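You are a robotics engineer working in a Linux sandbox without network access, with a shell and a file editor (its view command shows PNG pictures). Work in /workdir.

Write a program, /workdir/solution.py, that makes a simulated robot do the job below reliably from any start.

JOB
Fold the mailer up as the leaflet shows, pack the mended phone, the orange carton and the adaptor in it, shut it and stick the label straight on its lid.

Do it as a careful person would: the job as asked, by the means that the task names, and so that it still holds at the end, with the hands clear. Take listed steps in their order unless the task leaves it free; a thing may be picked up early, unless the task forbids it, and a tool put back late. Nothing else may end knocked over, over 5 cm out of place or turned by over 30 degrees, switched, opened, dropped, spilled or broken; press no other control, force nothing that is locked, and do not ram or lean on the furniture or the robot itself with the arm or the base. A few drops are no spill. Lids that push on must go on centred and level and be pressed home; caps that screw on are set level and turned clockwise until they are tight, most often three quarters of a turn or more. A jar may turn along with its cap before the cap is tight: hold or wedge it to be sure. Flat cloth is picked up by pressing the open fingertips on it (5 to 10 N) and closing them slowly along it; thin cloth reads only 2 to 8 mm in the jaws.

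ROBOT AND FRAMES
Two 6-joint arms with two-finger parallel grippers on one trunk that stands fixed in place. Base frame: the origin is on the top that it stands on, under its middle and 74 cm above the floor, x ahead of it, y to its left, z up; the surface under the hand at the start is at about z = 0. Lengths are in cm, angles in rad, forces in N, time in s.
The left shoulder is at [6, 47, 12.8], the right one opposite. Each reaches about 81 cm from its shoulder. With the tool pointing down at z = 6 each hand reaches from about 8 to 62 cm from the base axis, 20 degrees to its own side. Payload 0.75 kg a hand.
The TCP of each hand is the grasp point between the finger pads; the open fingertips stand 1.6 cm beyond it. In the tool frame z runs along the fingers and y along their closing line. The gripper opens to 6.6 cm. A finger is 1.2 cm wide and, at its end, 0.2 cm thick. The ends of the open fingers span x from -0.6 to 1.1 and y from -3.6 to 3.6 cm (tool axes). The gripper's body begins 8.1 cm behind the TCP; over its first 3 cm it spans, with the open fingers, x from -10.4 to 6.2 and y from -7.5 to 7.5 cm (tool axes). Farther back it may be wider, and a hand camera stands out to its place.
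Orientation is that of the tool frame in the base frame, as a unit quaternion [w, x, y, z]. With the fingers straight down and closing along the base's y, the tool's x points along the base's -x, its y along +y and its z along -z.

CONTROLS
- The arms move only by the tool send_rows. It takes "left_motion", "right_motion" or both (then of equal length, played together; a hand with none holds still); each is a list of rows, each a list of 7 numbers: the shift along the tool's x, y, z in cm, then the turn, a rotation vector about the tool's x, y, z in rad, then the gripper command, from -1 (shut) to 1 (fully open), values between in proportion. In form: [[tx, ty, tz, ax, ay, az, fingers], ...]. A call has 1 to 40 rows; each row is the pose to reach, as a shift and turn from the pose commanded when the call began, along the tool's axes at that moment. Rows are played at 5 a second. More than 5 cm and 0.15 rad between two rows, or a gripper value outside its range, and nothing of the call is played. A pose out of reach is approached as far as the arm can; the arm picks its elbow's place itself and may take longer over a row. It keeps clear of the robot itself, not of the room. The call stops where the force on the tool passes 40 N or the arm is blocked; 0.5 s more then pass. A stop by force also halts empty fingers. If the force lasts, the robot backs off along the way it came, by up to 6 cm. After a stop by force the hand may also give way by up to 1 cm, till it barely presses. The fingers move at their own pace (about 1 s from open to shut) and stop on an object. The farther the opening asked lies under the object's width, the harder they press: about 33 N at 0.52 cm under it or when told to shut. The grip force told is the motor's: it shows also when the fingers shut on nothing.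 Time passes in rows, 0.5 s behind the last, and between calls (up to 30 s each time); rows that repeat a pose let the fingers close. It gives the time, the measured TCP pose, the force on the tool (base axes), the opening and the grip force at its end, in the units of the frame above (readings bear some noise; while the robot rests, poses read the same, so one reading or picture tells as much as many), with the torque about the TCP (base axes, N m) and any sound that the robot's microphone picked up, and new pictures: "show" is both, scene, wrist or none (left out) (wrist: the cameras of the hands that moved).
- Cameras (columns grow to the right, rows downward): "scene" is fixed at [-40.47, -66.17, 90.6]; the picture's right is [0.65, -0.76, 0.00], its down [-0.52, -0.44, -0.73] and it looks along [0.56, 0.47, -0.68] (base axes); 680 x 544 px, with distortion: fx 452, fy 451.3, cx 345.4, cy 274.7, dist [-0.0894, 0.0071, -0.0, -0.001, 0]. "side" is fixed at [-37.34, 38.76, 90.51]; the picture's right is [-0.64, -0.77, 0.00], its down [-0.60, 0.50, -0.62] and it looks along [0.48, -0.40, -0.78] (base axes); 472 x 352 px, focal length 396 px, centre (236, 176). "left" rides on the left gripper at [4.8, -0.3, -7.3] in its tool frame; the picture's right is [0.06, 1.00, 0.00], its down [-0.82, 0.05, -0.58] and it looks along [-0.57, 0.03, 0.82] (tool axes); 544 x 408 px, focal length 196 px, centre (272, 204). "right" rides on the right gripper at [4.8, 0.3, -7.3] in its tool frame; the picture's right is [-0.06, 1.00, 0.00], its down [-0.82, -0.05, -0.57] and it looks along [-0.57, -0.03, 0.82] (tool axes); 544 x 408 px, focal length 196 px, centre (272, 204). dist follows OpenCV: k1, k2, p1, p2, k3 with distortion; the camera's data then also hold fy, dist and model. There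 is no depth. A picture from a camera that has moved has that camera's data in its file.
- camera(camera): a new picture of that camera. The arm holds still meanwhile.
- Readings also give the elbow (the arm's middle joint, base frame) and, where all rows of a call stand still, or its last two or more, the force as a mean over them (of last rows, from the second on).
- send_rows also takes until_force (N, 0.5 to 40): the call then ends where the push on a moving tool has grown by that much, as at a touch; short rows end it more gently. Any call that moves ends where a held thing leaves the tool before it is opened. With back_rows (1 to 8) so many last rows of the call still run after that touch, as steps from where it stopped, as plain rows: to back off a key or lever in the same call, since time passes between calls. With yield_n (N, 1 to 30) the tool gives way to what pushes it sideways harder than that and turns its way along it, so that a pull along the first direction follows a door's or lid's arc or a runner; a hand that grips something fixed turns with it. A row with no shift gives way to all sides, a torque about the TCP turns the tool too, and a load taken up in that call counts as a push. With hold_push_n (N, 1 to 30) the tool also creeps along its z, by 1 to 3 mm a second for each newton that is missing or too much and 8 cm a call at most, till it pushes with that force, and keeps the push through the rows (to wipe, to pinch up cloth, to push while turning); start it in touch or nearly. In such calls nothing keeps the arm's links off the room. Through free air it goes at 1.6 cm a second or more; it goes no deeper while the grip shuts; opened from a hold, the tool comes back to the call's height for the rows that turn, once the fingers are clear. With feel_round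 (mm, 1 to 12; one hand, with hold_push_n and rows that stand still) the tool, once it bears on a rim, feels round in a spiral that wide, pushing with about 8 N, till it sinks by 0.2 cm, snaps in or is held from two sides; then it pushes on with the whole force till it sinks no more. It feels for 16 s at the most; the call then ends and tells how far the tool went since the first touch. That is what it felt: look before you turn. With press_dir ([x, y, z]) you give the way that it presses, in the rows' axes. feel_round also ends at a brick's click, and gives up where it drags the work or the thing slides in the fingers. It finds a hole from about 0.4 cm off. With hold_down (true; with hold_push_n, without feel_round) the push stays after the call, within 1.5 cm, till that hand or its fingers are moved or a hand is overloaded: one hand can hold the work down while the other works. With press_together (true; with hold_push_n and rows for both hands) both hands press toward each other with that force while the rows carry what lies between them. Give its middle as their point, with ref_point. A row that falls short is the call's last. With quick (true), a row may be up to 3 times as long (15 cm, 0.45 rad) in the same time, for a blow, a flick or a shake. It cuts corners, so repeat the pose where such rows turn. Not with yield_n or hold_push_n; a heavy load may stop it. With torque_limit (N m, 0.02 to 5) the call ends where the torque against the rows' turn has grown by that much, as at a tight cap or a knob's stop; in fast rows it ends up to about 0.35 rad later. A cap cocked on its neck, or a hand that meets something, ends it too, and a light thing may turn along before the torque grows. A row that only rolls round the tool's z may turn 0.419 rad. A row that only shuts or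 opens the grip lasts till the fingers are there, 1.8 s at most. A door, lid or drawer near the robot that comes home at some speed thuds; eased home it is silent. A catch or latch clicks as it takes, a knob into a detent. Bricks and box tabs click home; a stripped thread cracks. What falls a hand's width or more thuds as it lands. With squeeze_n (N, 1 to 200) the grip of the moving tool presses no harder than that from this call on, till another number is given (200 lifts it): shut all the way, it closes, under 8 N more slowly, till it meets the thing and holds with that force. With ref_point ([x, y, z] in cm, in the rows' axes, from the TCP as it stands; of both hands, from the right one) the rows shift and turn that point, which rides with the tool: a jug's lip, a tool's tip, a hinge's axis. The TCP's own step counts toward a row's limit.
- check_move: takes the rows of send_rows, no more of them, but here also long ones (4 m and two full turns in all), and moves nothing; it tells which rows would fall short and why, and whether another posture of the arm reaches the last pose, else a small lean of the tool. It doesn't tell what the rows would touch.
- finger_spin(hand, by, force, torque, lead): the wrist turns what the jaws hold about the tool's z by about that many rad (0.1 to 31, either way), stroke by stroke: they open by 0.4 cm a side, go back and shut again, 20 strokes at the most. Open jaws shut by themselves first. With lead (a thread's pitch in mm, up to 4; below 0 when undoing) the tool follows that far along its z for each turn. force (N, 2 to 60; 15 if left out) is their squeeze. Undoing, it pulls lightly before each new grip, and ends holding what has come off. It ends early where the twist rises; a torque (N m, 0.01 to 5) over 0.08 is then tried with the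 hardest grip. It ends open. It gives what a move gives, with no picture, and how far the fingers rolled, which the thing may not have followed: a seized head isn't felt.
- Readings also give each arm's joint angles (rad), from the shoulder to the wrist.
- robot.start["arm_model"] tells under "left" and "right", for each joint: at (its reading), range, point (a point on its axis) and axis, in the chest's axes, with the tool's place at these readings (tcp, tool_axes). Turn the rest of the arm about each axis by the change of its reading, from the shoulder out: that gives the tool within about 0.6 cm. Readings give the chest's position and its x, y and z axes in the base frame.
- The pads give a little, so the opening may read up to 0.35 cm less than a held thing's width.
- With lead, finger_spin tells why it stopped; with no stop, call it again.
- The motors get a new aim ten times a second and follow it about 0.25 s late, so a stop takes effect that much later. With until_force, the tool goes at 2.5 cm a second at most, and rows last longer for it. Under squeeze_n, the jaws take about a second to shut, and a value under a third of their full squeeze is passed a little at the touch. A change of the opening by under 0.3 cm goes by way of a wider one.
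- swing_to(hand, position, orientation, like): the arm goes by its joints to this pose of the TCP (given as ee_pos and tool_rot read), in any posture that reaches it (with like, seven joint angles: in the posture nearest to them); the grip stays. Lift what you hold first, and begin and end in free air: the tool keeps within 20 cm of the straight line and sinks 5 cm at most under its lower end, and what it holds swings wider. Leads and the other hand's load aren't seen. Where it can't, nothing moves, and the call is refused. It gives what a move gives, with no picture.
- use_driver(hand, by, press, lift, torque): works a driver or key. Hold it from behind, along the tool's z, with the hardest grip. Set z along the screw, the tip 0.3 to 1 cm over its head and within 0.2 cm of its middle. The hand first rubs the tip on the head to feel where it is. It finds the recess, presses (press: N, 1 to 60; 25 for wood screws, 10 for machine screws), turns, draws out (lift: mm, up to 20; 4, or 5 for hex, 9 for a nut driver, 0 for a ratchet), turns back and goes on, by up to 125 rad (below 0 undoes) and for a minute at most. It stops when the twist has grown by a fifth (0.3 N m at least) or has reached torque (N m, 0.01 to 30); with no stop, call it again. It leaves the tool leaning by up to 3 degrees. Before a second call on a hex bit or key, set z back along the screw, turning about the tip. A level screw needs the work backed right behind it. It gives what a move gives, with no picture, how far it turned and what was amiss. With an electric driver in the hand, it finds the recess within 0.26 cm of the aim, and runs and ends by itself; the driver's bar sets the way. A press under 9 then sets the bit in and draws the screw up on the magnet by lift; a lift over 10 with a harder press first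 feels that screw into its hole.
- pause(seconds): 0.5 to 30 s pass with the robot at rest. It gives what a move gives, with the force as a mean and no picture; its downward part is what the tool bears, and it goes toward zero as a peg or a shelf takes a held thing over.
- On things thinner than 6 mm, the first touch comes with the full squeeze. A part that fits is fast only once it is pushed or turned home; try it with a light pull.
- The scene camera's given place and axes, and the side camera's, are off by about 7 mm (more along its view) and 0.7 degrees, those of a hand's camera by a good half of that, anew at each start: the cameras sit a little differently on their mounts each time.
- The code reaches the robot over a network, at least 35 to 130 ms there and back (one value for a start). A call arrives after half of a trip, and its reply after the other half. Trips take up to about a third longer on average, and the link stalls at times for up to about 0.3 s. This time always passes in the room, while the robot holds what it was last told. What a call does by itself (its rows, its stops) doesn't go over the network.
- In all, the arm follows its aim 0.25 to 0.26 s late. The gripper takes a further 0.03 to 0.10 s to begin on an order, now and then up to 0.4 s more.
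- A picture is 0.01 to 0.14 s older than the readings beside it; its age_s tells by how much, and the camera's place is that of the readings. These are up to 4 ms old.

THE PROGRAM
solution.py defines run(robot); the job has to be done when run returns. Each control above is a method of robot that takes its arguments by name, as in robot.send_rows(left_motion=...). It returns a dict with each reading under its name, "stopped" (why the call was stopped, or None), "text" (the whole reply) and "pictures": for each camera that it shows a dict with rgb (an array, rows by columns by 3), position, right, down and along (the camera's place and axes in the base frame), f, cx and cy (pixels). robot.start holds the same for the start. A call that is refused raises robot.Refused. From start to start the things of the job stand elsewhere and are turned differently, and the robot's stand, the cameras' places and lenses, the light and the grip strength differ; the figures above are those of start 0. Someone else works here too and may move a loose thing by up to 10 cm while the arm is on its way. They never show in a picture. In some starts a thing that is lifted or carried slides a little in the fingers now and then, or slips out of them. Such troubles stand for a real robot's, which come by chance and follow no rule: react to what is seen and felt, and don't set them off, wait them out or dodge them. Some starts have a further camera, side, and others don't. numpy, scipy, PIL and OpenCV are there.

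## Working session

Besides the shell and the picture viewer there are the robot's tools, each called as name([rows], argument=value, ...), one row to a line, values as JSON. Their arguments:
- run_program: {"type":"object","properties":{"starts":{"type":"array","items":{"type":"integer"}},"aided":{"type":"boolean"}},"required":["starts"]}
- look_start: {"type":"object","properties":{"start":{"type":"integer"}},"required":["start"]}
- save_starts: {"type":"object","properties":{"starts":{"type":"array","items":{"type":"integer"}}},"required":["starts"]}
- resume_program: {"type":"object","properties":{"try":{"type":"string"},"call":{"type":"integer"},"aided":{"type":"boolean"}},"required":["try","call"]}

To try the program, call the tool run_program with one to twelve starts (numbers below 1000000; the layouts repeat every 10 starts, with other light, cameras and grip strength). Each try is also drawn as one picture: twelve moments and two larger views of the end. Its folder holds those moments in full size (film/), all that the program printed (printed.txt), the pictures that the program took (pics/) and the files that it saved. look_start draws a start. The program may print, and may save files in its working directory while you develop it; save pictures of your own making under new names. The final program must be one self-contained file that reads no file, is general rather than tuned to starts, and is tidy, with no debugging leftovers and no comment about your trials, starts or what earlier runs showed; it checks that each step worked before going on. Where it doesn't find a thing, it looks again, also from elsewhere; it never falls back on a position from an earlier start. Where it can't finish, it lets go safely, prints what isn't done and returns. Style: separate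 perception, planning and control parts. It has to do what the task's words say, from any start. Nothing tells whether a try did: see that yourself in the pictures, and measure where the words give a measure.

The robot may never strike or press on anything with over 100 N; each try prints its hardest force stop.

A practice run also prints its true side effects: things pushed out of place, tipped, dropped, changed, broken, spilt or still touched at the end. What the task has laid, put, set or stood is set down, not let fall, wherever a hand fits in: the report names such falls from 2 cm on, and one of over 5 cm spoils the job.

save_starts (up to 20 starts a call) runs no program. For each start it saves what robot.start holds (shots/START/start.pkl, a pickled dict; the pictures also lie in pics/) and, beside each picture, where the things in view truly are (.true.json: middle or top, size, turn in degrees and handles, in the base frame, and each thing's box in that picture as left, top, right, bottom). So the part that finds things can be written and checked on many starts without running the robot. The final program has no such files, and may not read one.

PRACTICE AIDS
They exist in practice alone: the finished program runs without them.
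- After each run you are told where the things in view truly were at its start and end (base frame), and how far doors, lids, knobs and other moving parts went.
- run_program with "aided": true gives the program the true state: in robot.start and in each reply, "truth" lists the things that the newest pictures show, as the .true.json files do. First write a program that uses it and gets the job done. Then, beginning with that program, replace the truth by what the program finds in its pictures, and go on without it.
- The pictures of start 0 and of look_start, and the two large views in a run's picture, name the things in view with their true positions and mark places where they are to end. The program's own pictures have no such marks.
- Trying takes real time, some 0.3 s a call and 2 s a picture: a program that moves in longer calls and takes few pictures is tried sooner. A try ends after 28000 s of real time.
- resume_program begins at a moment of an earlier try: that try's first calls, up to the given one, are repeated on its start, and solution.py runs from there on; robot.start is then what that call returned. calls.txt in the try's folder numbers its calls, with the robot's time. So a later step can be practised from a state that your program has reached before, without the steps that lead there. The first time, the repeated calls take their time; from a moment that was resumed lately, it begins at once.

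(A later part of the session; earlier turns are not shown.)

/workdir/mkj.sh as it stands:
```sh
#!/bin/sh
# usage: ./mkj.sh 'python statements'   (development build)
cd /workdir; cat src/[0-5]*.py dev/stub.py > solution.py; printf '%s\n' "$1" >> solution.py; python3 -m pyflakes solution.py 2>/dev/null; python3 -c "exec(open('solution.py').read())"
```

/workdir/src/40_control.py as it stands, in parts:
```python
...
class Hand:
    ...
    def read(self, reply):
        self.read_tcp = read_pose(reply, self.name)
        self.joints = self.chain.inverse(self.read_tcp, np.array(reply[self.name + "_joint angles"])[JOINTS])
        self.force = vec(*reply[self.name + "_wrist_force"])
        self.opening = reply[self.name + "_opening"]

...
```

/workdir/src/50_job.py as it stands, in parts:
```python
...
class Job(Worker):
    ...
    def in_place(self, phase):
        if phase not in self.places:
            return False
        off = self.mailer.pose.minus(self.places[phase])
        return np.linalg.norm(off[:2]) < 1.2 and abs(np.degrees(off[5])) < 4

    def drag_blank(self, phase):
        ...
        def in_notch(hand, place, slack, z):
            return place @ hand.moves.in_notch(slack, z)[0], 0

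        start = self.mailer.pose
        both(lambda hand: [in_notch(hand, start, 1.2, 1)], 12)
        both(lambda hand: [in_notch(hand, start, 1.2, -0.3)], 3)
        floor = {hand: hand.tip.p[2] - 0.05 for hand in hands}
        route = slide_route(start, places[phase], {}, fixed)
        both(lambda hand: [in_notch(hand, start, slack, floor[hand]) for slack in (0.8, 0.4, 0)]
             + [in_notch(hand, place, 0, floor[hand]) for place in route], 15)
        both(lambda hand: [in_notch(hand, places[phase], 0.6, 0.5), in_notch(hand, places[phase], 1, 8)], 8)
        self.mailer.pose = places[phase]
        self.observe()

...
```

```bash
cd /workdir; sed -n 330,600p src/50_job.py; cat dev/stub.py
```

```text
        self.press(self.right, self.right.moves.on_base_from_front())
        self.observe(base=0)
        self.go(hand, moves.under_wing(3), moves.under_wing())
        self.go(hand, *[moves.behind_back_wall(*row) for row in BACK_WALL_UP])
        self.rig.wait(2)
        self.go(hand, *[moves.behind_back_wall(*row) for row in BACK_WALL_RELEASE])
        self.go(hand, (hand.goal.shifted(self.mailer.pose.R @ vec(3, 14, 4)), 0), speed=12, frame=BASE_FRAME)
        self.observe(back=72)

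    def fold_front_wall(self):
        hand, moves = self.right, self.right.moves
        self.draw_back(hand, 2, 2)
        self.travel(hand, moves.at_front(-15.5, 5))
        self.observe()
        self.press(self.left, self.left.moves.on_base_at_back())
        self.observe(base=0)
        self.go(hand, moves.at_front(-15, 3), moves.at_front(-14.5, 0.6), moves.at_front(-12.3, 0.6), speed=10)
        self.go(hand, *map(moves.behind_front_wall, np.linspace(8, 135, 10)))
        self.draw_back(self.left, 9, 2)
        self.go(hand, *map(moves.behind_front_wall, np.linspace(135, 165, 4)))
        self.go(hand, *map(moves.behind_front_wall, np.linspace(165, 60, 7)), moves.at_front(-12, 10), speed=12)
        self.observe(front=74)

    def prop_back_wall(self):
        """Bends the right back ear backwards: it then stands on the table and keeps the back wall upright."""
        hand, round_ear = self.right, self.right.moves.round_back_ear
        self.hold_wall(self.left)
        self.travel(hand, backed(round_ear(self.angle("back"), self.angle("backearR"), 3), 5))
        self.observe(front=87)
        wall, ear = self.angle("back"), self.angle("backearR")
        self.go(hand, backed(round_ear(wall, ear, 3), 4), round_ear(wall, ear, 3))
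        self.stay(hand, gap=0, rows=3)
        self.go(hand, *[round_ear(92, angle) for angle in np.linspace(ear, -102, 8)], speed=10)
        self.go(hand, *[round_ear(90, angle) for angle in np.linspace(-102, -60, 4)], round_ear(90, -60, 3),
                backed(round_ear(88, -60, 3), 4.5), backed(round_ear(88, -30, 3), 6), backed(round_ear(88, 0, 3), 8), speed=10)
        self.observe(back=84, backearR=-58)

    def fold_ear(self, hand, wall):
        name = wall + "ear" + hand.moves.suffix
        self.hold_wall(self.other(hand))
        for stroke in EAR_STROKES[wall]:
            ear, top = partial(hand.moves.behind_ear, wall, stroke), stroke[-1][0]
            if self.angle(name) > 0.55 * top - 10 and top < 150:
                continue
            self.travel(hand, ear(self.angle(name) - 20))
            self.go(hand, *map(ear, np.linspace(self.angle(name) - 20, top, 14)), speed=10)
            self.rig.wait(1.5)
            self.go(hand, *map(ear, np.linspace(top, 0.55 * top - 20, 7)), speed=12)
            self.draw_back(hand, 3)
            self.observe(**{name: 0.53 * top})

    def roll_side(self, hand):
        """Raises a side, curls its inner wall down over the ears, squeezes it home and presses the tabs in."""
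        moves, holder, s = hand.moves, self.other(hand), hand.moves.suffix
        self.hold_wall(holder)
        self.travel(hand, moves.under_side(26.5, 4))
        self.stay(holder, push=np.zeros(3), rows=1)
        grip = holder.goal
        self.go(holder, (grip.shifted(self.mailer.pose.R @ vec(0.5, 0, 3.2)), 0), frame=BASE_FRAME)
        self.go(hand, moves.under_side(26, 0.3), moves.under_side(24, 0.3))
        self.go(holder, (grip, 0), frame=BASE_FRAME)
        self.stay(holder, push=-10 * EZ)
        self.observe()
        lean = 88 if self.clicked else 95
        self.lean_wall(lean)
        self.observe(front=min(lean, 92))
        clicks = self.rig.clicks
        self.go(hand, *[moves.raising_side(*row) for row in SIDE_UP])
        self.go(hand, *[moves.curling_side(*row) for row in SIDE_OVER], speed=6)
        self.lean_wall(89)
        self.observe(**{"front": 87, "outer" + s: 90, "top" + s: 45, "inner" + s: 15})
        self.go(hand, *[moves.curling_side(*row) for row in SIDE_DOWN], moves.astride_side(2, 3.5), moves.astride_side(1, 3.5), speed=5)
        self.go(hand, moves.astride_side(1, 2.2), moves.astride_side(1, 1), opened(moves.astride_side(1, 1), 0), speed=4)
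        self.stay(hand, gap=3, rows=1)
        self.go(hand, raised((hand.goal, 3), 9), frame=BASE_FRAME)
        self.observe(**{"outer" + s: 90, "top" + s: 75, "inner" + s: 105})
        self.go(hand, raised(moves.on_ridge(), 1.5), raised(moves.on_ridge(), 0.4))
        self.go(hand, moves.on_ridge(), speed=2)
        for force in (12, 25):
            self.stay(hand, push=-force * EZ, rows=3)
        self.draw_back(hand, 4, 2)
        if self.rig.clicks > clicks:
            self.clicked.add(hand)
        self.observe(**{"top" + s: 83, "inner" + s: 97})

    def fold_wing(self, hand):
        name, wing = "wing" + hand.moves.suffix, hand.moves.behind_wing
        self.hold_wall(self.other(hand))
        first = wing(self.angle(name) - 28, self.angle("lid") + self.angle("back") - 86)
        self.travel(hand, first)
        self.go(hand, *map(wing, np.linspace(self.angle(name) - 20, 176, 22)), wing(176, -18))
        self.rig.wait(2)
        self.go(hand, *[wing(angle, 0) for angle in np.linspace(176, 65, 7)], speed=12)
        self.draw_back(hand, 3)
        self.observe(**{name: 92})

    def fold_tuck(self):
        hand, round_tuck = self.left, self.left.moves.round_tuck
        self.hold_wall(self.right)
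        self.travel(hand, backed(round_tuck(self.angle("lid"), self.angle("tuck"), 4), 5))
        self.observe()
        lid, tuck = self.angle("lid") + self.angle("back") - 85, self.angle("tuck")
        self.go(hand, round_tuck(lid, tuck, 4))
        self.stay(hand, gap=0, rows=3)
        self.go(hand, *[round_tuck(*row) for row in np.linspace((lid, tuck), (-5, 114), 9)])
        self.go(hand, *[round_tuck(*row) for row in np.linspace((-5, 114), (-2, 62), 5)], round_tuck(-2, 62, 4),
                backed(round_tuck(-2, 62, 4), 5))
        self.observe(tuck=59)

    # -- packing --

    def pick(self, name):
        """Takes a thing from the table, after a last look from right above it."""
        hand = self.left
        if self.carried:
            return
        for _ in range(6):
            block = self.blocks[name]
            grasp = grasp_for(hand, block, self.room(hand, but=name))
            if grasp is None:
                self.nudge(name)
                continue
            self.travel(hand, (grasp.shifted(6 * EZ), FULL_OPENING), BASE_FRAME)
            seen = locate_item(name, [self.rig.look(hand.name)], block)
            if seen is None:
                self.find_items([name])
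                continue
            self.blocks[name] = seen
            grasp = grasp_for(hand, seen, self.room(hand, but=name))
            if grasp and np.linalg.norm(grasp.minus(hand.goal)[[0, 1, 5]] * (1, 1, 5)) < 1.5:
                break
        else:
            raise Failed(f"the hand finds no way to take the {name}")
        self.go(hand, (grasp.shifted(3.5 * EZ), FULL_OPENING), (grasp, FULL_OPENING), speed=6, frame=BASE_FRAME)
        self.stay(hand, gap=0, rows=3)
        if abs(hand.opening - ITEMS[name][1] + 0.15) > 0.5:
            raise Failed(f"the {name} is not in the fingers")
        self.carried, block = name, self.blocks.pop(name)
        hand.load = Block(hand.tip.inv() @ block.pose, block.size).balls()
        self.go(hand, (grasp.shifted(4 * EZ), 0), frame=BASE_FRAME)

    def nudge(self, name):
        """Pushes a thing out from where the hand cannot take it."""
        hand, block = self.left, self.blocks[name]
        out = unit((block.pose.p - hand.chain.points[0]) * [1, 1, 0])
        way = block.pose.R[:, 0] * np.sign(block.pose.R[:, 0] @ out)
        start = Pose((*(block.pose.p - way * (block.size[0] / 2 + 1.3))[:2], 0.5), turn(np.cross(EZ, out), 22) @ tool_axes(-EZ, -out))
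        self.travel(hand, (start.shifted(9 * EZ), 0), BASE_FRAME)
        self.go(hand, (start, 0), (start.shifted(10 * way), 0), speed=6, frame=BASE_FRAME)
        self.go(hand, (start.shifted(9.5 * way), 0), (start.shifted(9 * way + 8 * EZ), 0), frame=BASE_FRAME)
        self.find_items([name])

    def release(self, gap):
        self.left.load, self.carried = NO_LOAD, None
        self.stay(self.left, gap=gap, rows=3)

    def set_down(self, spot):
        hand, name = self.left, self.carried
        tip = grasp_for(hand, spot, self.room(hand))
        self.travel(hand, (tip.shifted(4 * EZ), 0), BASE_FRAME)
        self.go(hand, (tip.shifted(0.8 * EZ), 0), frame=BASE_FRAME)
        self.go(hand, (tip.shifted(-0.1 * EZ), 0), speed=3, frame=BASE_FRAME)
        self.release(FULL_OPENING)
        self.blocks[name] = spot
        self.draw_back(hand, 6)

    def pack(self, name):
        hand, way = self.left, partial(self.left.moves.packing, name)
        self.let_go_of_wall()
        if not self.packed:
            self.park(self.right)
        self.pick(name)
        self.travel(hand, (way(0), 0))
        self.observe()
        self.go(hand, (way(1), 0), (way(2), 0), speed=6)
        self.go(hand, (way(3), 0), speed=3)
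        clear = -0.3 * EX * (name == "phone")
        gap = ITEMS[name][1] + 0.6
        hand.load = NO_LOAD
        self.go(hand, (way(3).shifted(clear), gap))
        self.release(gap)
        self.go(hand, (way(2).shifted(1.3 * clear + 0.8 * EZ), gap), (way(1), 3), (way(0), 3))
        self.observe()
        self.packed.add(name)

    # -- shutting and labelling --

    def shut_lid(self):
        """The open fingers straddle the crease of lid and tuck flap, and lead the flap in behind the front wall."""
        hand, moves = self.left, self.left.moves
        first = moves.astride_lid(180 - self.angle("back") - self.angle("lid"), self.angle("tuck"), *LID_DOWN[0][2:])
        self.travel(hand, opened(backed(first, 4), 6))
        self.observe()
        self.go(hand, first, speed=6)
        self.go(hand, *[moves.astride_lid(*row) for a, b in zip(LID_DOWN, LID_DOWN[1:]) for row in np.linspace(a, b, 4)[1:]], speed=6)
        self.go(hand, *[moves.on_lid(*row) for row in LID_HOME], speed=5)
        self.stay(hand, push=-12 * EZ, rows=3)
        self.draw_back(hand, 8, 2)
        self.observe(back=90, lid=90, tuck=88)

    def take_label(self):
        """The front finger flips the label's overhanging end up, and the fingers pinch it."""
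        hand = self.right
        at = partial(hand.moves.with_label, elevation=78)
        self.travel(hand, at(-5.2, 5, gap=FULL_OPENING), self.label)
        if not self.note_label(locate_label([self.rig.look(hand.name)], self.label)):
            raise Failed("the label is not where it was")
        self.go(hand, at(-5.3, 3, gap=FULL_OPENING), at(-5.3, -0.9, gap=FULL_OPENING), speed=4, frame=self.label)
        self.go(hand, *[at(x, z, gap=FULL_OPENING) for x, z in ((-4.6, -0.9), (-4.2, -0.5), (-3.8, 0.2), (-3.2, 0.7), (-2.6, 1))],
                *[at(-2.6, 1, gap=gap) for gap in (3, 1, 0, 0, 0)], speed=3, frame=self.label)
        self.go(hand, *[at(x, z) for x, z in ((-2, 3), (-1, 5), (1, 7), (2, 10), (2, 14))], speed=3, frame=self.label)
        hand.load = ball_row((0, 0, 1), (0, 0, 6), 3, 4)

    def stick_label(self):
        """Lays the far end on the lid first; the other hand dabs it down while this one lets go."""
        hand, helper = self.right, self.left
        self.park(helper)
        self.take_label()

        def at(u, z, gap=0):
            return hand.moves.with_label(u, LID_TOP + z, 42, gap)

        self.travel(hand, at(-1.6, 8))
        self.travel(helper, helper.moves.dabbing(2.5, 2, 7))
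        self.observe()
        hand.load = NO_LOAD
        self.go(hand, *[at(4.5 - 8.2 * cosd(angle), 8.2 * sind(angle)) for angle in (42, 36, 25, 12, 5)], speed=3)
        self.dab(2.5, 0)
        self.go(hand, at(-3.7, 0.7, 2), at(-3.7, 0.7, 2), at(-4.6, 0.7, 2), at(-5.6, 0.9, 2), at(-8, 2, 2), speed=3)
        self.go(hand, at(-8, 8, 2))
        self.park(hand)
        for u, v in ((0, 0), (-3.3, 2), (-3.3, -2), (0.5, -2), (3.8, -2), (3.8, 2), (0.5, 2)):
            self.dab(u, v)
        self.draw_back(helper, 8, 2)
        self.observe()
        self.labelled = True

    def dab(self, u, v):
        hand, moves = self.left, self.left.moves
        hand.push = np.zeros(3)
        self.go(hand, raised((self.mailer.pose.inv() @ hand.goal, 0), 1.2), moves.dabbing(u, v, 1.5))
        self.go(hand, moves.dabbing(u, v, 0.25), speed=3)
        self.stay(hand, push=-8 * EZ)


def run(robot):
    job = Job(robot)
    steps = job.steps()
    for number, step in enumerate(steps):
        try:
            job.attempt(*step)
        except Failed as trouble:
            print(f"Given up, as {trouble}. Not done: {'; '.join(title for title, *_ in steps[number:])}.")
            break
    else:
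        print("The mailer is folded, packed, shut and labelled.")
    job.stand_back(keep_hold=False)


# ---------------- development harness ----------------
import pickle, time, os, sys, traceback, copy
np.set_printoptions(precision=2, suppress=True, linewidth=200)
TRUTH={}; T0=time.time(); CALLS=[0]; NOW={}; CLOCK=[0]; SEEN={}
SHORT={'mailer lid':'lid','mailer tuck flap':'tuck','mailer back wall':'back','mailer front wall':'front'}
for _s,_n in(('left','L'),('right','R')):
    for _a,_b in(('lid wing','wing'),('back ear','backear'),('front ear','frontear'),('inner wall','inner'),('outer wall','outer'),('wall top','top')): SHORT[f'mailer {_s} {_a}']=_b+_n
LONG={'phone':'mended phone','carton':'orange carton','adaptor':'adaptor'}
def _note(reply):
    CLOCK[0]=reply.get('clock',CLOCK[0])
    odd=[l for l in reply['text'].split('\n') if l and not l.startswith(('taken','clock','left_','right_','chest','left joints allow','right joints allow','stops so far'))]
    if odd and CALLS[0]: print('   >> call',CALLS[0],' | '.join(odd)[:90])
    for t in reply.get('truth') or []:
        TRUTH[t['name']]=t; SEEN[t['name']]=CALLS[0]
        if 'now' in t: NOW[SHORT[t['name']]]=t['now']
class Spy:
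    def __init__(s,r): s._r=r; s.start=r.start; s.Refused=r.Refused
    def __getattr__(s,n):
        f=getattr(s._r,n)
        def g(**kw):
            r=f(**kw); CALLS[0]+=1; _note(r); return r
        return g
def true_mailer():
    t=TRUTH['mailer']; tilt=t['tilt']; yaw=t['yaw']+90; c=vec(*t['centre'])
    base=float(np.degrees(np.arcsin(np.clip((c[2]-.15)/6.15,0,1)))) if tilt>2 else 0
    return flat_pose(*(c[:2]-6.15*(1-cosd(base))*vec(cosd(yaw),sind(yaw))),yaw),{**NOW,'base':base}
def true_item(n): t=TRUTH[LONG[n]]; return Block.standing(*t['centre'][:2],t['yaw']+90,ITEMS[n])
def true_label():
    t=TRUTH['label']; F=flat_pose(*t['centre'][:2],t['yaw']+90,7.5)
    return F@Pose((-(4.5-t['size'][1]/2),0,0)) if t['size'][1]<8.5 else F
def fmt(a): return ' '.join(f'{k}={v:.0f}' for k,v in a.items() if abs(v)>1.5)
def plain(o):
    if isinstance(o,Pose): return ('@Pose',o.p,o.R)
    if isinstance(o,Block): return ('@Block',plain(o.pose),o.size)
    if isinstance(o,Hand): return ('@Hand',o.name)
    if isinstance(o,View): return ('@View',dict(name=o.name,png=cv2.imencode('.png',o.rgb)[1],pose=plain(o.pose),focal=o.focal,centre=o.centre,dist=o.dist,joints=o.joints,opening=o.opening,arms=o.arms))
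    if isinstance(o,dict): return {k:plain(v) for k,v in o.items()}
    if isinstance(o,(list,tuple,set)): return type(o)(plain(v) for v in o)
    return o
def unplain(o,hands=None):
    if isinstance(o,tuple) and o and isinstance(o[0],str) and o[0][0]=='@':
        if o[0]=='@Pose': return Pose(o[1],o[2])
        if o[0]=='@Block': return Block(unplain(o[1]),o[2])
        if o[0]=='@Hand': return hands[o[1]]
        d=o[1]; P=unplain(d['pose'])
        v=View(dict(rgb=cv2.imdecode(d['png'],1),position=P.p,right=P.R[:,0],down=P.R[:,1],along=P.R[:,2],f=d['focal'][0],fy=d['focal'][1],cx=d['centre'][0]+.5,cy=d['centre'][1]+.5,dist=d['dist']),d['name'])
        v.joints,v.opening,v.arms=d['joints'],d['opening'],d['arms']; return v
    if isinstance(o,dict): return {k:unplain(v,hands) for k,v in o.items()}
    if isinstance(o,(list,tuple,set)): return type(o)(unplain(v,hands) for v in o)
    return o
JOB=[None]; STEP=['']
def dump(kind,**d):
    j=JOB[0]
    pickle.dump(plain(dict(d,kind=kind,step=STEP[0],truth=dict(TRUTH),now=dict(NOW),age={k:CALLS[0]-c for k,c in SEEN.items()},mailer=dict(j.mailer.__dict__),blocks=j.blocks,
        tips={n:h.tip for n,h in j.rig.hands.items()},values={n:h.model.values for n,h in j.rig.hands.items()})),open(f'obs_{CALLS[0]:04d}_{kind}.pkl','wb'))
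def save_state(job,number,first):
    S=dict(number=number,calls=CALLS[0],start=first,now=dict(NOW),truth=dict(TRUTH),seen=dict(SEEN),mailer=job.mailer.__dict__,fixed=job.rig.fixed_cameras,clicks=job.rig.clicks,
      job={k:v for k,v in job.__dict__.items() if k not in('rig','left','right','mailer','phases')},
      hands={n:dict({k:v for k,v in h.__dict__.items() if k not in('chain','model','moves')},values=h.model.values) for n,h in job.rig.hands.items()})
    pickle.dump(plain(S),open(f'state_{number:02d}.pkl','wb'))
def load_state(robot,path):
    S=pickle.load(open('/workdir/runs/'+path,'rb')); spy=Spy(robot); spy.start=S['start']; job=Job(spy); S=unplain(S,job.rig.hands)
    CALLS[0]=S['calls']; NOW.update(S['now']); TRUTH.update(S['truth']); SEEN.update(S['seen']); job.__dict__.update(S['job']); job.mailer.__dict__.update(S['mailer'])
    job.rig.fixed_cameras,job.rig.clicks=S['fixed'],S['clicks']
    for n,h in job.rig.hands.items(): h.model.values=S['hands'][n].pop('values'); h.__dict__.update(S['hands'][n])
    return job,S['number'],S['start']
RESUME=None; STOP=99; USE_TRUTH={'mailer','items','label'}; MAXFAIL=2
def wrap_perception():
    g=globals()
    for meth in('track','search'):
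        def f(self,views,*a,_real=getattr(Mailer,meth,None),_n=meth,**k):
            dump(_n,views=views,args=a); msg=''; r=True
            if _real and 'mailer' not in USE_TRUTH: t=time.time(); r=_real(self,views,*a,**k); msg=f' [{r} {time.time()-t:.1f}s]'
            if self.pose is None: return r
            if 'mailer' in TRUTH:
                P,A=true_mailer()
                if 'mailer' in USE_TRUTH: self.pose,self.angles=P,A
                else:
                    e=self.pose.minus(P); msg+=f' ERR {e[:2]} {np.degrees(e[5]):.1f} '+' '.join(f'{k}{self.angles.get(k,0)-v:+.0f}' for k,v in A.items() if abs(self.angles.get(k,0)-v)>5)
                print(f'  c{CALLS[0]} {P.p[:2]} {P.yaw:.0f} t{TRUTH["mailer"]["tilt"]}',fmt({k:v for k,v in A.items() if abs(v-LAST.get(k,0))>2.5}),msg); LAST.update({k:v for k,v in A.items() if abs(v-LAST.get(k,0))>2.5})
            else: print(f'  c{CALLS[0]} {self.pose.p[:2]} {self.pose.yaw:.0f}',fmt({k:v for k,v in self.angles.items() if abs(v-LAST.get(k,0))>2.5}),msg); LAST.update({k:v for k,v in self.angles.items() if abs(v-LAST.get(k,0))>2.5})
            return r
        setattr(Mailer,meth,f)
    def item(name,views,*a,_real=g.get('locate_item')):
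        dump('item'+name,views=views,args=a)
        if 'items' in USE_TRUTH: return true_item(name) if LONG[name] in TRUTH else None
        r=_real(name,views,*a); t=true_item(name) if LONG[name] in TRUTH else None
        print('  ',name,None if r is None else (r.pose.p.round(1),round(r.pose.yaw)),'' if t is None or r is None else f'ERR {(r.pose.p-t.pose.p)[:2]} {wrap(r.pose.yaw-t.pose.yaw,180):.0f}'); return r
    def label(views,*a,_real=g.get('locate_label')):
        dump('label',views=views,args=a)
        if 'label' in USE_TRUTH: return true_label() if 'label' in TRUTH else None
        r=_real(views,*a); t=true_label() if 'label' in TRUTH else None
        print('   label',None if r is None else (r.p.round(1),round(r.yaw)),'' if t is None or r is None else f'ERR {(r.p-t.p)[:2]} {wrap(r.yaw-t.yaw):.0f}'); return r
    g['locate_item'],g['locate_label']=item,label
LAST={}
def run(robot):
    wrap_perception()
    if RESUME: job,begin,first=load_state(robot,RESUME)
    else: _note(robot.start); job,begin,first=Job(Spy(robot)),0,robot.start
    JOB[0]=job; steps=job.steps()
    for number,step in list(enumerate(steps))[begin:STOP]:
        save_state(job,number,first); STEP[0]=step[0]; print(f'## {number} {step[0][:26]} c{CALLS[0]} {CLOCK[0]:.0f}s')
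        try: job.attempt(*step,tries=MAXFAIL)
        except Failed as e: print('GIVEN UP',e); break
        except Exception: traceback.print_exc(file=sys.stdout); return
    else:
        save_state(job,number+1,first); print('END call',CALLS[0])
        if STOP>len(steps): job.stand_back(False)
    for n in list(LONG.values())+['label']:
        if n in TRUTH and job.mailer.pose: t=TRUTH[n]; print(n,(job.mailer.pose.inv()@vec(*t['centre'])).round(1),round(wrap(t['yaw']-job.mailer.pose.yaw,180)),t['tilt'],t['foot_top_z'],end='; ')
```

```bash
cd /workdir; python3 - <<'E'
import re
p='src/50_job.py'; s=open(p).read()
s=s.replace("for slack in (0.8, 0.4, 0)]\n             + [in_notch(hand, place, 0, floor[hand]) for place in route], 15)","for slack in (0.6, 0, -0.6)]\n             + [in_notch(hand, place, -0.6, floor[hand]) for place in route], 15)")
s=s.replace("np.linalg.norm(off[:2]) < 1.2 and abs(np.degrees(off[5])) < 4","np.linalg.norm(off[:2]) < 1.8 and abs(np.degrees(off[5])) < 5")
open(p,'w').write(s)
E
./mkj.sh "pass"
```

```text
(no output)
```

run_program(starts=[2,5], aided=true)

```text
start 2: the program ran to its end; ended at 368 s after 292 calls; force stops 0; side effects: send box front is still touched; picture: runs/076_start2/film.png
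truly, at the start (base frame, cm): mailer middle [19.9, -4.8, 0.2], turned -102.0 degrees; mended phone middle [6.2, 21.9, 0.8], turned -108.0 degrees; mailer inside top [20.3, -4.9, 0.3], turned -102.0 degrees; orange carton middle [6.2, 33.3, 0.8], turned -110.0 degrees; adaptor middle [27.7, 23.9, 1.1], turned -108.0 degrees; label middle [24.0, -46.6, 7.5], turned -78.0 degrees; mailer lid middle [38.7, -8.9, 0.2], turned to -0.0 degrees (shut 90.0, open 0.0); mailer back wall middle [29.4, -6.9, 0.2], turned to -0.0 degrees (shut 90.0, open 0.0); mailer right lid wing middle [36.2, -20.5, 0.2], turned to 0.0 degrees (shut 90.0, open 0.0); mailer right back ear middle [26.6, -19.3, 0.2], turned to 0.0 degrees (shut 90.0, open 0.0); mailer tuck flap middle [47.7, -10.9, 0.2], turned to -0.0 degrees (shut 90.0, open 0.0); mailer left lid wing middle [41.3, 2.6, 0.2], turned to 0.0 degrees (shut 90.0, open 0.0); mailer left inner wall middle [24.6, 16.3, 0.2], turned to 0.0 degrees (shut 90.0, open 0.0); mailer right outer wall middle [17.0, -18.4, 0.2], turned to 0.0 degrees (shut 90.0, open 0.0); mailer left back ear middle [32.0, 5.6, 0.2], turned to 0.0 degrees (shut 90.0, open 0.0); mailer left wall top middle [23.7, 12.5, 0.2], turned to 0.0 degrees (shut 90.0, open 0.0)
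truly, at the end (base frame, cm): mailer middle [29.9, -3.0, 0.2], turned -81.0 degrees; mended phone middle [6.2, 21.9, 0.8], turned -108.0 degrees; mailer inside top [30.2, -3.0, 0.3], turned -81.0 degrees; orange carton middle [6.2, 33.3, 0.8], turned -110.0 degrees; adaptor middle [30.1, 34.1, 1.1], turned -120.0 degrees; label middle [24.0, -46.6, 7.5], turned -78.0 degrees; mailer right front ear middle [25.7, -16.6, 3.6], turned to -0.4 degrees (shut 90.0, open 0.0); mailer front wall middle [23.7, -4.0, 3.7], turned to 88.6 degrees (shut 90.0, open 0.0); mailer right outer wall middle [32.0, -16.8, 0.2], turned to 0.4 degrees (shut 90.0, open 0.0); mailer right wall top middle [32.6, -20.6, 0.2], turned to 0.0 degrees (shut 90.0, open 0.0); mailer back wall middle [36.7, -2.0, 3.6], turned to 76.7 degrees (shut 90.0, open 0.0); mailer right back ear middle [39.7, -14.2, 3.2], turned to -22.4 degrees (shut 90.0, open 0.0); mailer right lid wing middle [40.8, -13.3, 12.9], turned to 0.1 degrees (shut 90.0, open 0.0); mailer left front ear middle [24.8, 6.5, 3.6], turned to 85.9 degrees (shut 90.0, open 0.0); mailer right inner wall middle [33.2, -24.4, 0.2], turned to -0.0 degrees (shut 90.0, open 0.0); mailer lid middle [39.0, -1.6, 12.9], turned to -0.5 degrees (shut 90.0, open 0.0)
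truly, parts that move: mailer lid turns from 90 (shut) to 0 (open) degrees: -0 at the start, -12.3 to 0.5 on the way, -0.5 at the end; mailer back wall turns from 90 (shut) to 0 (open) degrees: -0 at the start, -0 to 137.2 on the way, 76.7 at the end; mailer right lid wing turns from 90 (shut) to 0 (open) degrees: 0 at the start, 0 to 0.2 on the way, 0.1 at the end; mailer right back ear turns from 90 (shut) to 0 (open) degrees: 0 at the start, -100.2 to 0.1 on the way, -22.4 at the end; mailer tuck flap turns from 90 (shut) to 0 (open) degrees: -0 at the start, -0 to -0 on the way, -0 at the end; mailer left lid wing turns from 90 (shut) to 0 (open) degrees: 0 at the start, 0 to 8.4 on the way, 7.7 at the end; mailer left inner wall turns from 90 (shut) to 0 (open) degrees: 0 at the start, -0.1 to 110.7 on the way, 54.9 at the end; mailer right outer wall turns from 90 (shut) to 0 (open) degrees: 0 at the start, 0 to 2.2 on the way, 0.4 at the end
## 0 find the mailer and the th c0 0s
## 1 bring the mailer to its pl c38 52s
  c54 [19.9 -4.8] -12 t0  
  c62 [25.4 -3.7] 1 t0  
## 2 lift the front edge c62 85s
  c71 [25.4 -3.7] 1 t0  
  c85 [25.33 -3.5 ] 1 t13 back=14 base=14 
## 3 crease the front wall c85 119s
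  c98 [25.3 -3.2] 1 t0 front=30 
## 4 fold the back wall c98 133s
  c104 [25.27 -3.2 ] 1 t15 base=16 
  c112 [25.3 -3.2] 1 t0  
  c121 [25.3 -3.3] 0 t0 back=71 wingL=8 
## 5 fold the front wall c121 166s
  c127 [25.3 -3.3] 0 t0  
  c135 [25.3 -3.3] 0 t0  
  c144 [27.1 -2.9] 4 t0 back=67 front=76 
## 6 prop the back wall c144 191s
  c153 [27.2 -2.8] 3 t0 front=85 
   >> call 154 the right wrist leant on something, up to 11 N
  c161 [27.2 -2.8] 3 t0 back=82 backearR=-54 
## 7 turn the left back ear in c161 222s
  c177 [27.5 -2.8] 3 t0 backearL=59 
  c186 [27.5 -2.9] 4 t1 backearL=96 
## 8 turn the left front ear in c186 263s
  c196 [27.5 -3. ] 4 t1 frontearL=90 
## 9 roll the left side over c196 279s
  c207 [28.3 -3.2] 3 t1 back=77 backearR=-41 innerL=6 topL=6 outerL=5 
  c212 [28.3 -3.2] 3 t0 back=82 front=92 
  c219 [28.4 -3.2] 3 t0 innerL=11 topL=49 outerL=90 
   >> call 220 stopped in row 14 (left hand): the held thing left the tool; the commanded pose is now the
  c228 [28.5 -3. ] 4 t2 innerL=56 backearL=89 topL=38 outerL=51 front=90 
  c237 [28.3 -3.1] 4 t0 backearL=86 outerL=31 
roll the left side over: not yet as it should be.
  c245 [28.3 -3.1] 4 t0  
  c256 [28.3 -2.9] 6 t1 back=73 backearR=-39 outerL=41 
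  c261 [29.7 -3.1] 8 t1 backearR=-25 
  c268 [29.8 -3. ] 8 t1 outerL=18 
  c276 [29.8 -3. ] 8 t1 outerL=24 
  c285 [29.9 -3.1] 9 t0 back=76 frontearL=86 
roll the left side over: not yet as it should be.
  c292 [29.9 -3. ] 9 t0 backearR=-22 
GIVEN UP 2 tries did not do it
mended phone [-19.5  28.3   0.8] 63 0 [0.0, 1.6]; orange carton [-17.7  39.6   0.8] 61 0 [0.0, 1.6]; adaptor [ 6.  36.6  1.1] 51 0 [0.0, 2.1]; label [-12.6 -42.1   7.5] -87 0 [7.4, 7.6];

start 5: the program ran to its end; ended at 367 s after 293 calls; force stops 0; side effects: send box front is still touched; picture: runs/076_start5/film.png
truly, at the start (base frame, cm): mailer middle [16.9, -6.4, 0.2], turned -104.0 degrees; mended phone middle [6.3, 23.5, 0.8], turned -69.0 degrees; mailer inside top [17.2, -6.5, 0.3], turned -104.0 degrees; orange carton middle [23.7, 32.3, 0.8], turned -108.0 degrees; adaptor middle [29.1, 22.3, 1.1], turned -113.0 degrees; label middle [26.9, -36.3, 7.5], turned -99.0 degrees; mailer lid middle [35.5, -11.1, 0.2], turned to -0.0 degrees (shut 90.0, open 0.0); mailer back wall middle [26.3, -8.8, 0.2], turned to -0.0 degrees (shut 90.0, open 0.0); mailer left lid wing middle [38.4, 0.5, 0.2], turned to 0.0 degrees (shut 90.0, open 0.0); mailer tuck flap middle [44.4, -13.3, 0.2], turned to -0.0 degrees (shut 90.0, open 0.0); mailer left back ear middle [29.2, 3.6, 0.2], turned to 0.0 degrees (shut 90.0, open 0.0); mailer right lid wing middle [32.7, -22.6, 0.2], turned to 0.0 degrees (shut 90.0, open 0.0); mailer right back ear middle [23.1, -21.1, 0.2], turned to 0.0 degrees (shut 90.0, open 0.0); mailer left outer wall middle [20.2, 7.0, 0.2], turned to 0.0 degrees (shut 90.0, open 0.0); mailer left inner wall middle [22.0, 14.5, 0.2], turned to 0.0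 degrees (shut 90.0, open 0.0); mailer left wall top middle [21.1, 10.8, 0.2], turned to 0.0 degrees (shut 90.0, open 0.0)
truly, at the end (base frame, cm): mailer middle [27.8, -4.5, 0.2], turned -88.0 degrees; mended phone middle [6.3, 23.5, 0.8], turned -69.0 degrees; mailer inside top [28.2, -4.5, 0.4], turned -88.0 degrees; orange carton middle [23.7, 32.3, 0.8], turned -108.0 degrees; adaptor middle [32.2, 38.0, 1.1], turned -110.0 degrees; label middle [26.9, -36.3, 7.5], turned -99.0 degrees; mailer right front ear middle [22.1, -17.5, 3.6], turned to -0.3 degrees (shut 90.0, open 0.0); mailer front wall middle [21.6, -4.7, 3.7], turned to 88.5 degrees (shut 90.0, open 0.0); mailer right outer wall middle [28.4, -18.4, 0.3], turned to 0.4 degrees (shut 90.0, open 0.0); mailer right wall top middle [28.5, -22.3, 0.3], turned to 0.1 degrees (shut 90.0, open 0.0); mailer back wall middle [34.7, -4.2, 3.7], turned to 77.9 degrees (shut 90.0, open 0.0); mailer right back ear middle [36.6, -16.5, 3.3], turned to -31.9 degrees (shut 90.0, open 0.0); mailer right lid wing middle [37.1, -16.0, 13.1], turned to 0.1 degrees (shut 90.0, open 0.0); mailer left front ear middle [23.9, 5.7, 3.6], turned to 82.1 degrees (shut 90.0, open 0.0); mailer lid middle [36.7, -4.1, 13.0], turned to -0.1 degrees (shut 90.0, open 0.0); mailer right inner wall middle [28.7, -26.1, 0.4], turned to 0.1 degrees (shut 90.0, open 0.0)
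truly, parts that move: mailer lid turns from 90 (shut) to 0 (open) degrees: -0 at the start, -12.1 to 0.2 on the way, -0.1 at the end; mailer back wall turns from 90 (shut) to 0 (open) degrees: -0 at the start, -0 to 138.2 on the way, 77.9 at the end; mailer left lid wing turns from 90 (shut) to 0 (open) degrees: 0 at the start, 0 to 7.1 on the way, 6.8 at the end; mailer tuck flap turns from 90 (shut) to 0 (open) degrees: -0 at the start, -0 to -0 on the way, -0 at the end; mailer left back ear turns from 90 (shut) to 0 (open) degrees: 0 at the start, -6.5 to 168.1 on the way, 86.9 at the end; mailer right lid wing turns from 90 (shut) to 0 (open) degrees: 0 at the start, 0 to 0.1 on the way, 0.1 at the end; mailer right back ear turns from 90 (shut) to 0 (open) degrees: 0 at the start, -100.1 to 0.5 on the way, -31.9 at the end; mailer left outer wall turns from 90 (shut) to 0 (open) degrees: 0 at the start, 0 to 90.4 on the way, 15.4 at the end
## 0 find the mailer and the th c0 0s
## 1 bring the mailer to its pl c38 52s
  c54 [16.9 -6.4] -14 t0  
  c62 [25.  -3.5] 0 t0  
## 2 lift the front edge c62 87s
  c71 [25.  -3.4] 0 t0  
  c85 [24.95 -3.3 ] -1 t13 back=13 base=13 
## 3 crease the front wall c85 120s
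  c98 [24.9 -3.3] -1 t0 front=27 
## 4 fold the back wall c98 134s
  c104 [24.93 -3.3 ] -1 t14 base=14 
  c112 [24.9 -3.3] -1 t0  
  c121 [24.8 -3.4] -1 t0 back=72 wingL=7 
## 5 fold the front wall c121 161s
  c127 [24.8 -3.4] -1 t0  
  c135 [24.8 -3.4] -1 t0  
  c144 [26.7 -3.4] 3 t0 back=68 front=70 
## 6 prop the back wall c144 187s
  c153 [26.5 -3.5] 1 t0 front=84 
  c161 [26.3 -3.6] 0 t0 back=92 backearR=-55 
## 7 turn the left back ear in c161 217s
  c177 [26.1 -3.7] 1 t0 back=82 backearL=57 
  c186 [26.1 -3.7] 1 t1 backearL=94 
## 8 turn the left front ear in c186 261s
  c196 [26.2 -3.8] 0 t1 frontearL=93 
## 9 roll the left side over c196 277s
  c207 [26.3 -4.1] -1 t2 back=75 outerL=4 innerL=3 topL=4 
  c212 [26.3 -4.1] 0 t0 back=83 front=92 
  c219 [26.3 -4.2] 0 t0 outerL=90 innerL=11 topL=48 front=88 
   >> call 220 stopped in row 13 (left hand): the held thing left the tool; the commanded pose is now the
   >> call 222 stopped in row 3 (left hand): the held thing left the tool; the commanded pose is now the 
  c229 [26.5 -4.4] -1 t0 backearL=90 innerL=110 topL=69 frontearL=90 
  c238 [26.4 -4.3] 0 t0 backearL=87 outerL=45 innerL=63 topL=44 
roll the left side over: not yet as it should be.
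  c246 [26.4 -4.3] 0 t0 backearR=-46 
  c257 [26.3 -4. ] 1 t1 back=75 backearR=-42 
  c262 [27.8 -4.3] 2 t0 backearR=-30 front=91 
  c269 [27.7 -4.2] 3 t1 outerL=13 innerL=73 topL=48 
  c277 [27.7 -4.3] 3 t1 innerL=59 topL=42 
  c286 [27.9 -4.5] 2 t0 back=78 frontearL=82 
roll the left side over: not yet as it should be.
  c293 [27.8 -4.5] 2 t0 front=88 
GIVEN UP 2 tries did not do it
mended phone [-20.5  28.7   0.8] -71 0 [0.0, 1.6]; orange carton [-2.8 36.9  0.8] 70 0 [0.0, 1.6]; adaptor [ 5.9 42.3  1.1] 68 0 [0.0, 2.1]; label [ -2.  -31.7   7.5] 79 0 [7.4, 7.6];
```

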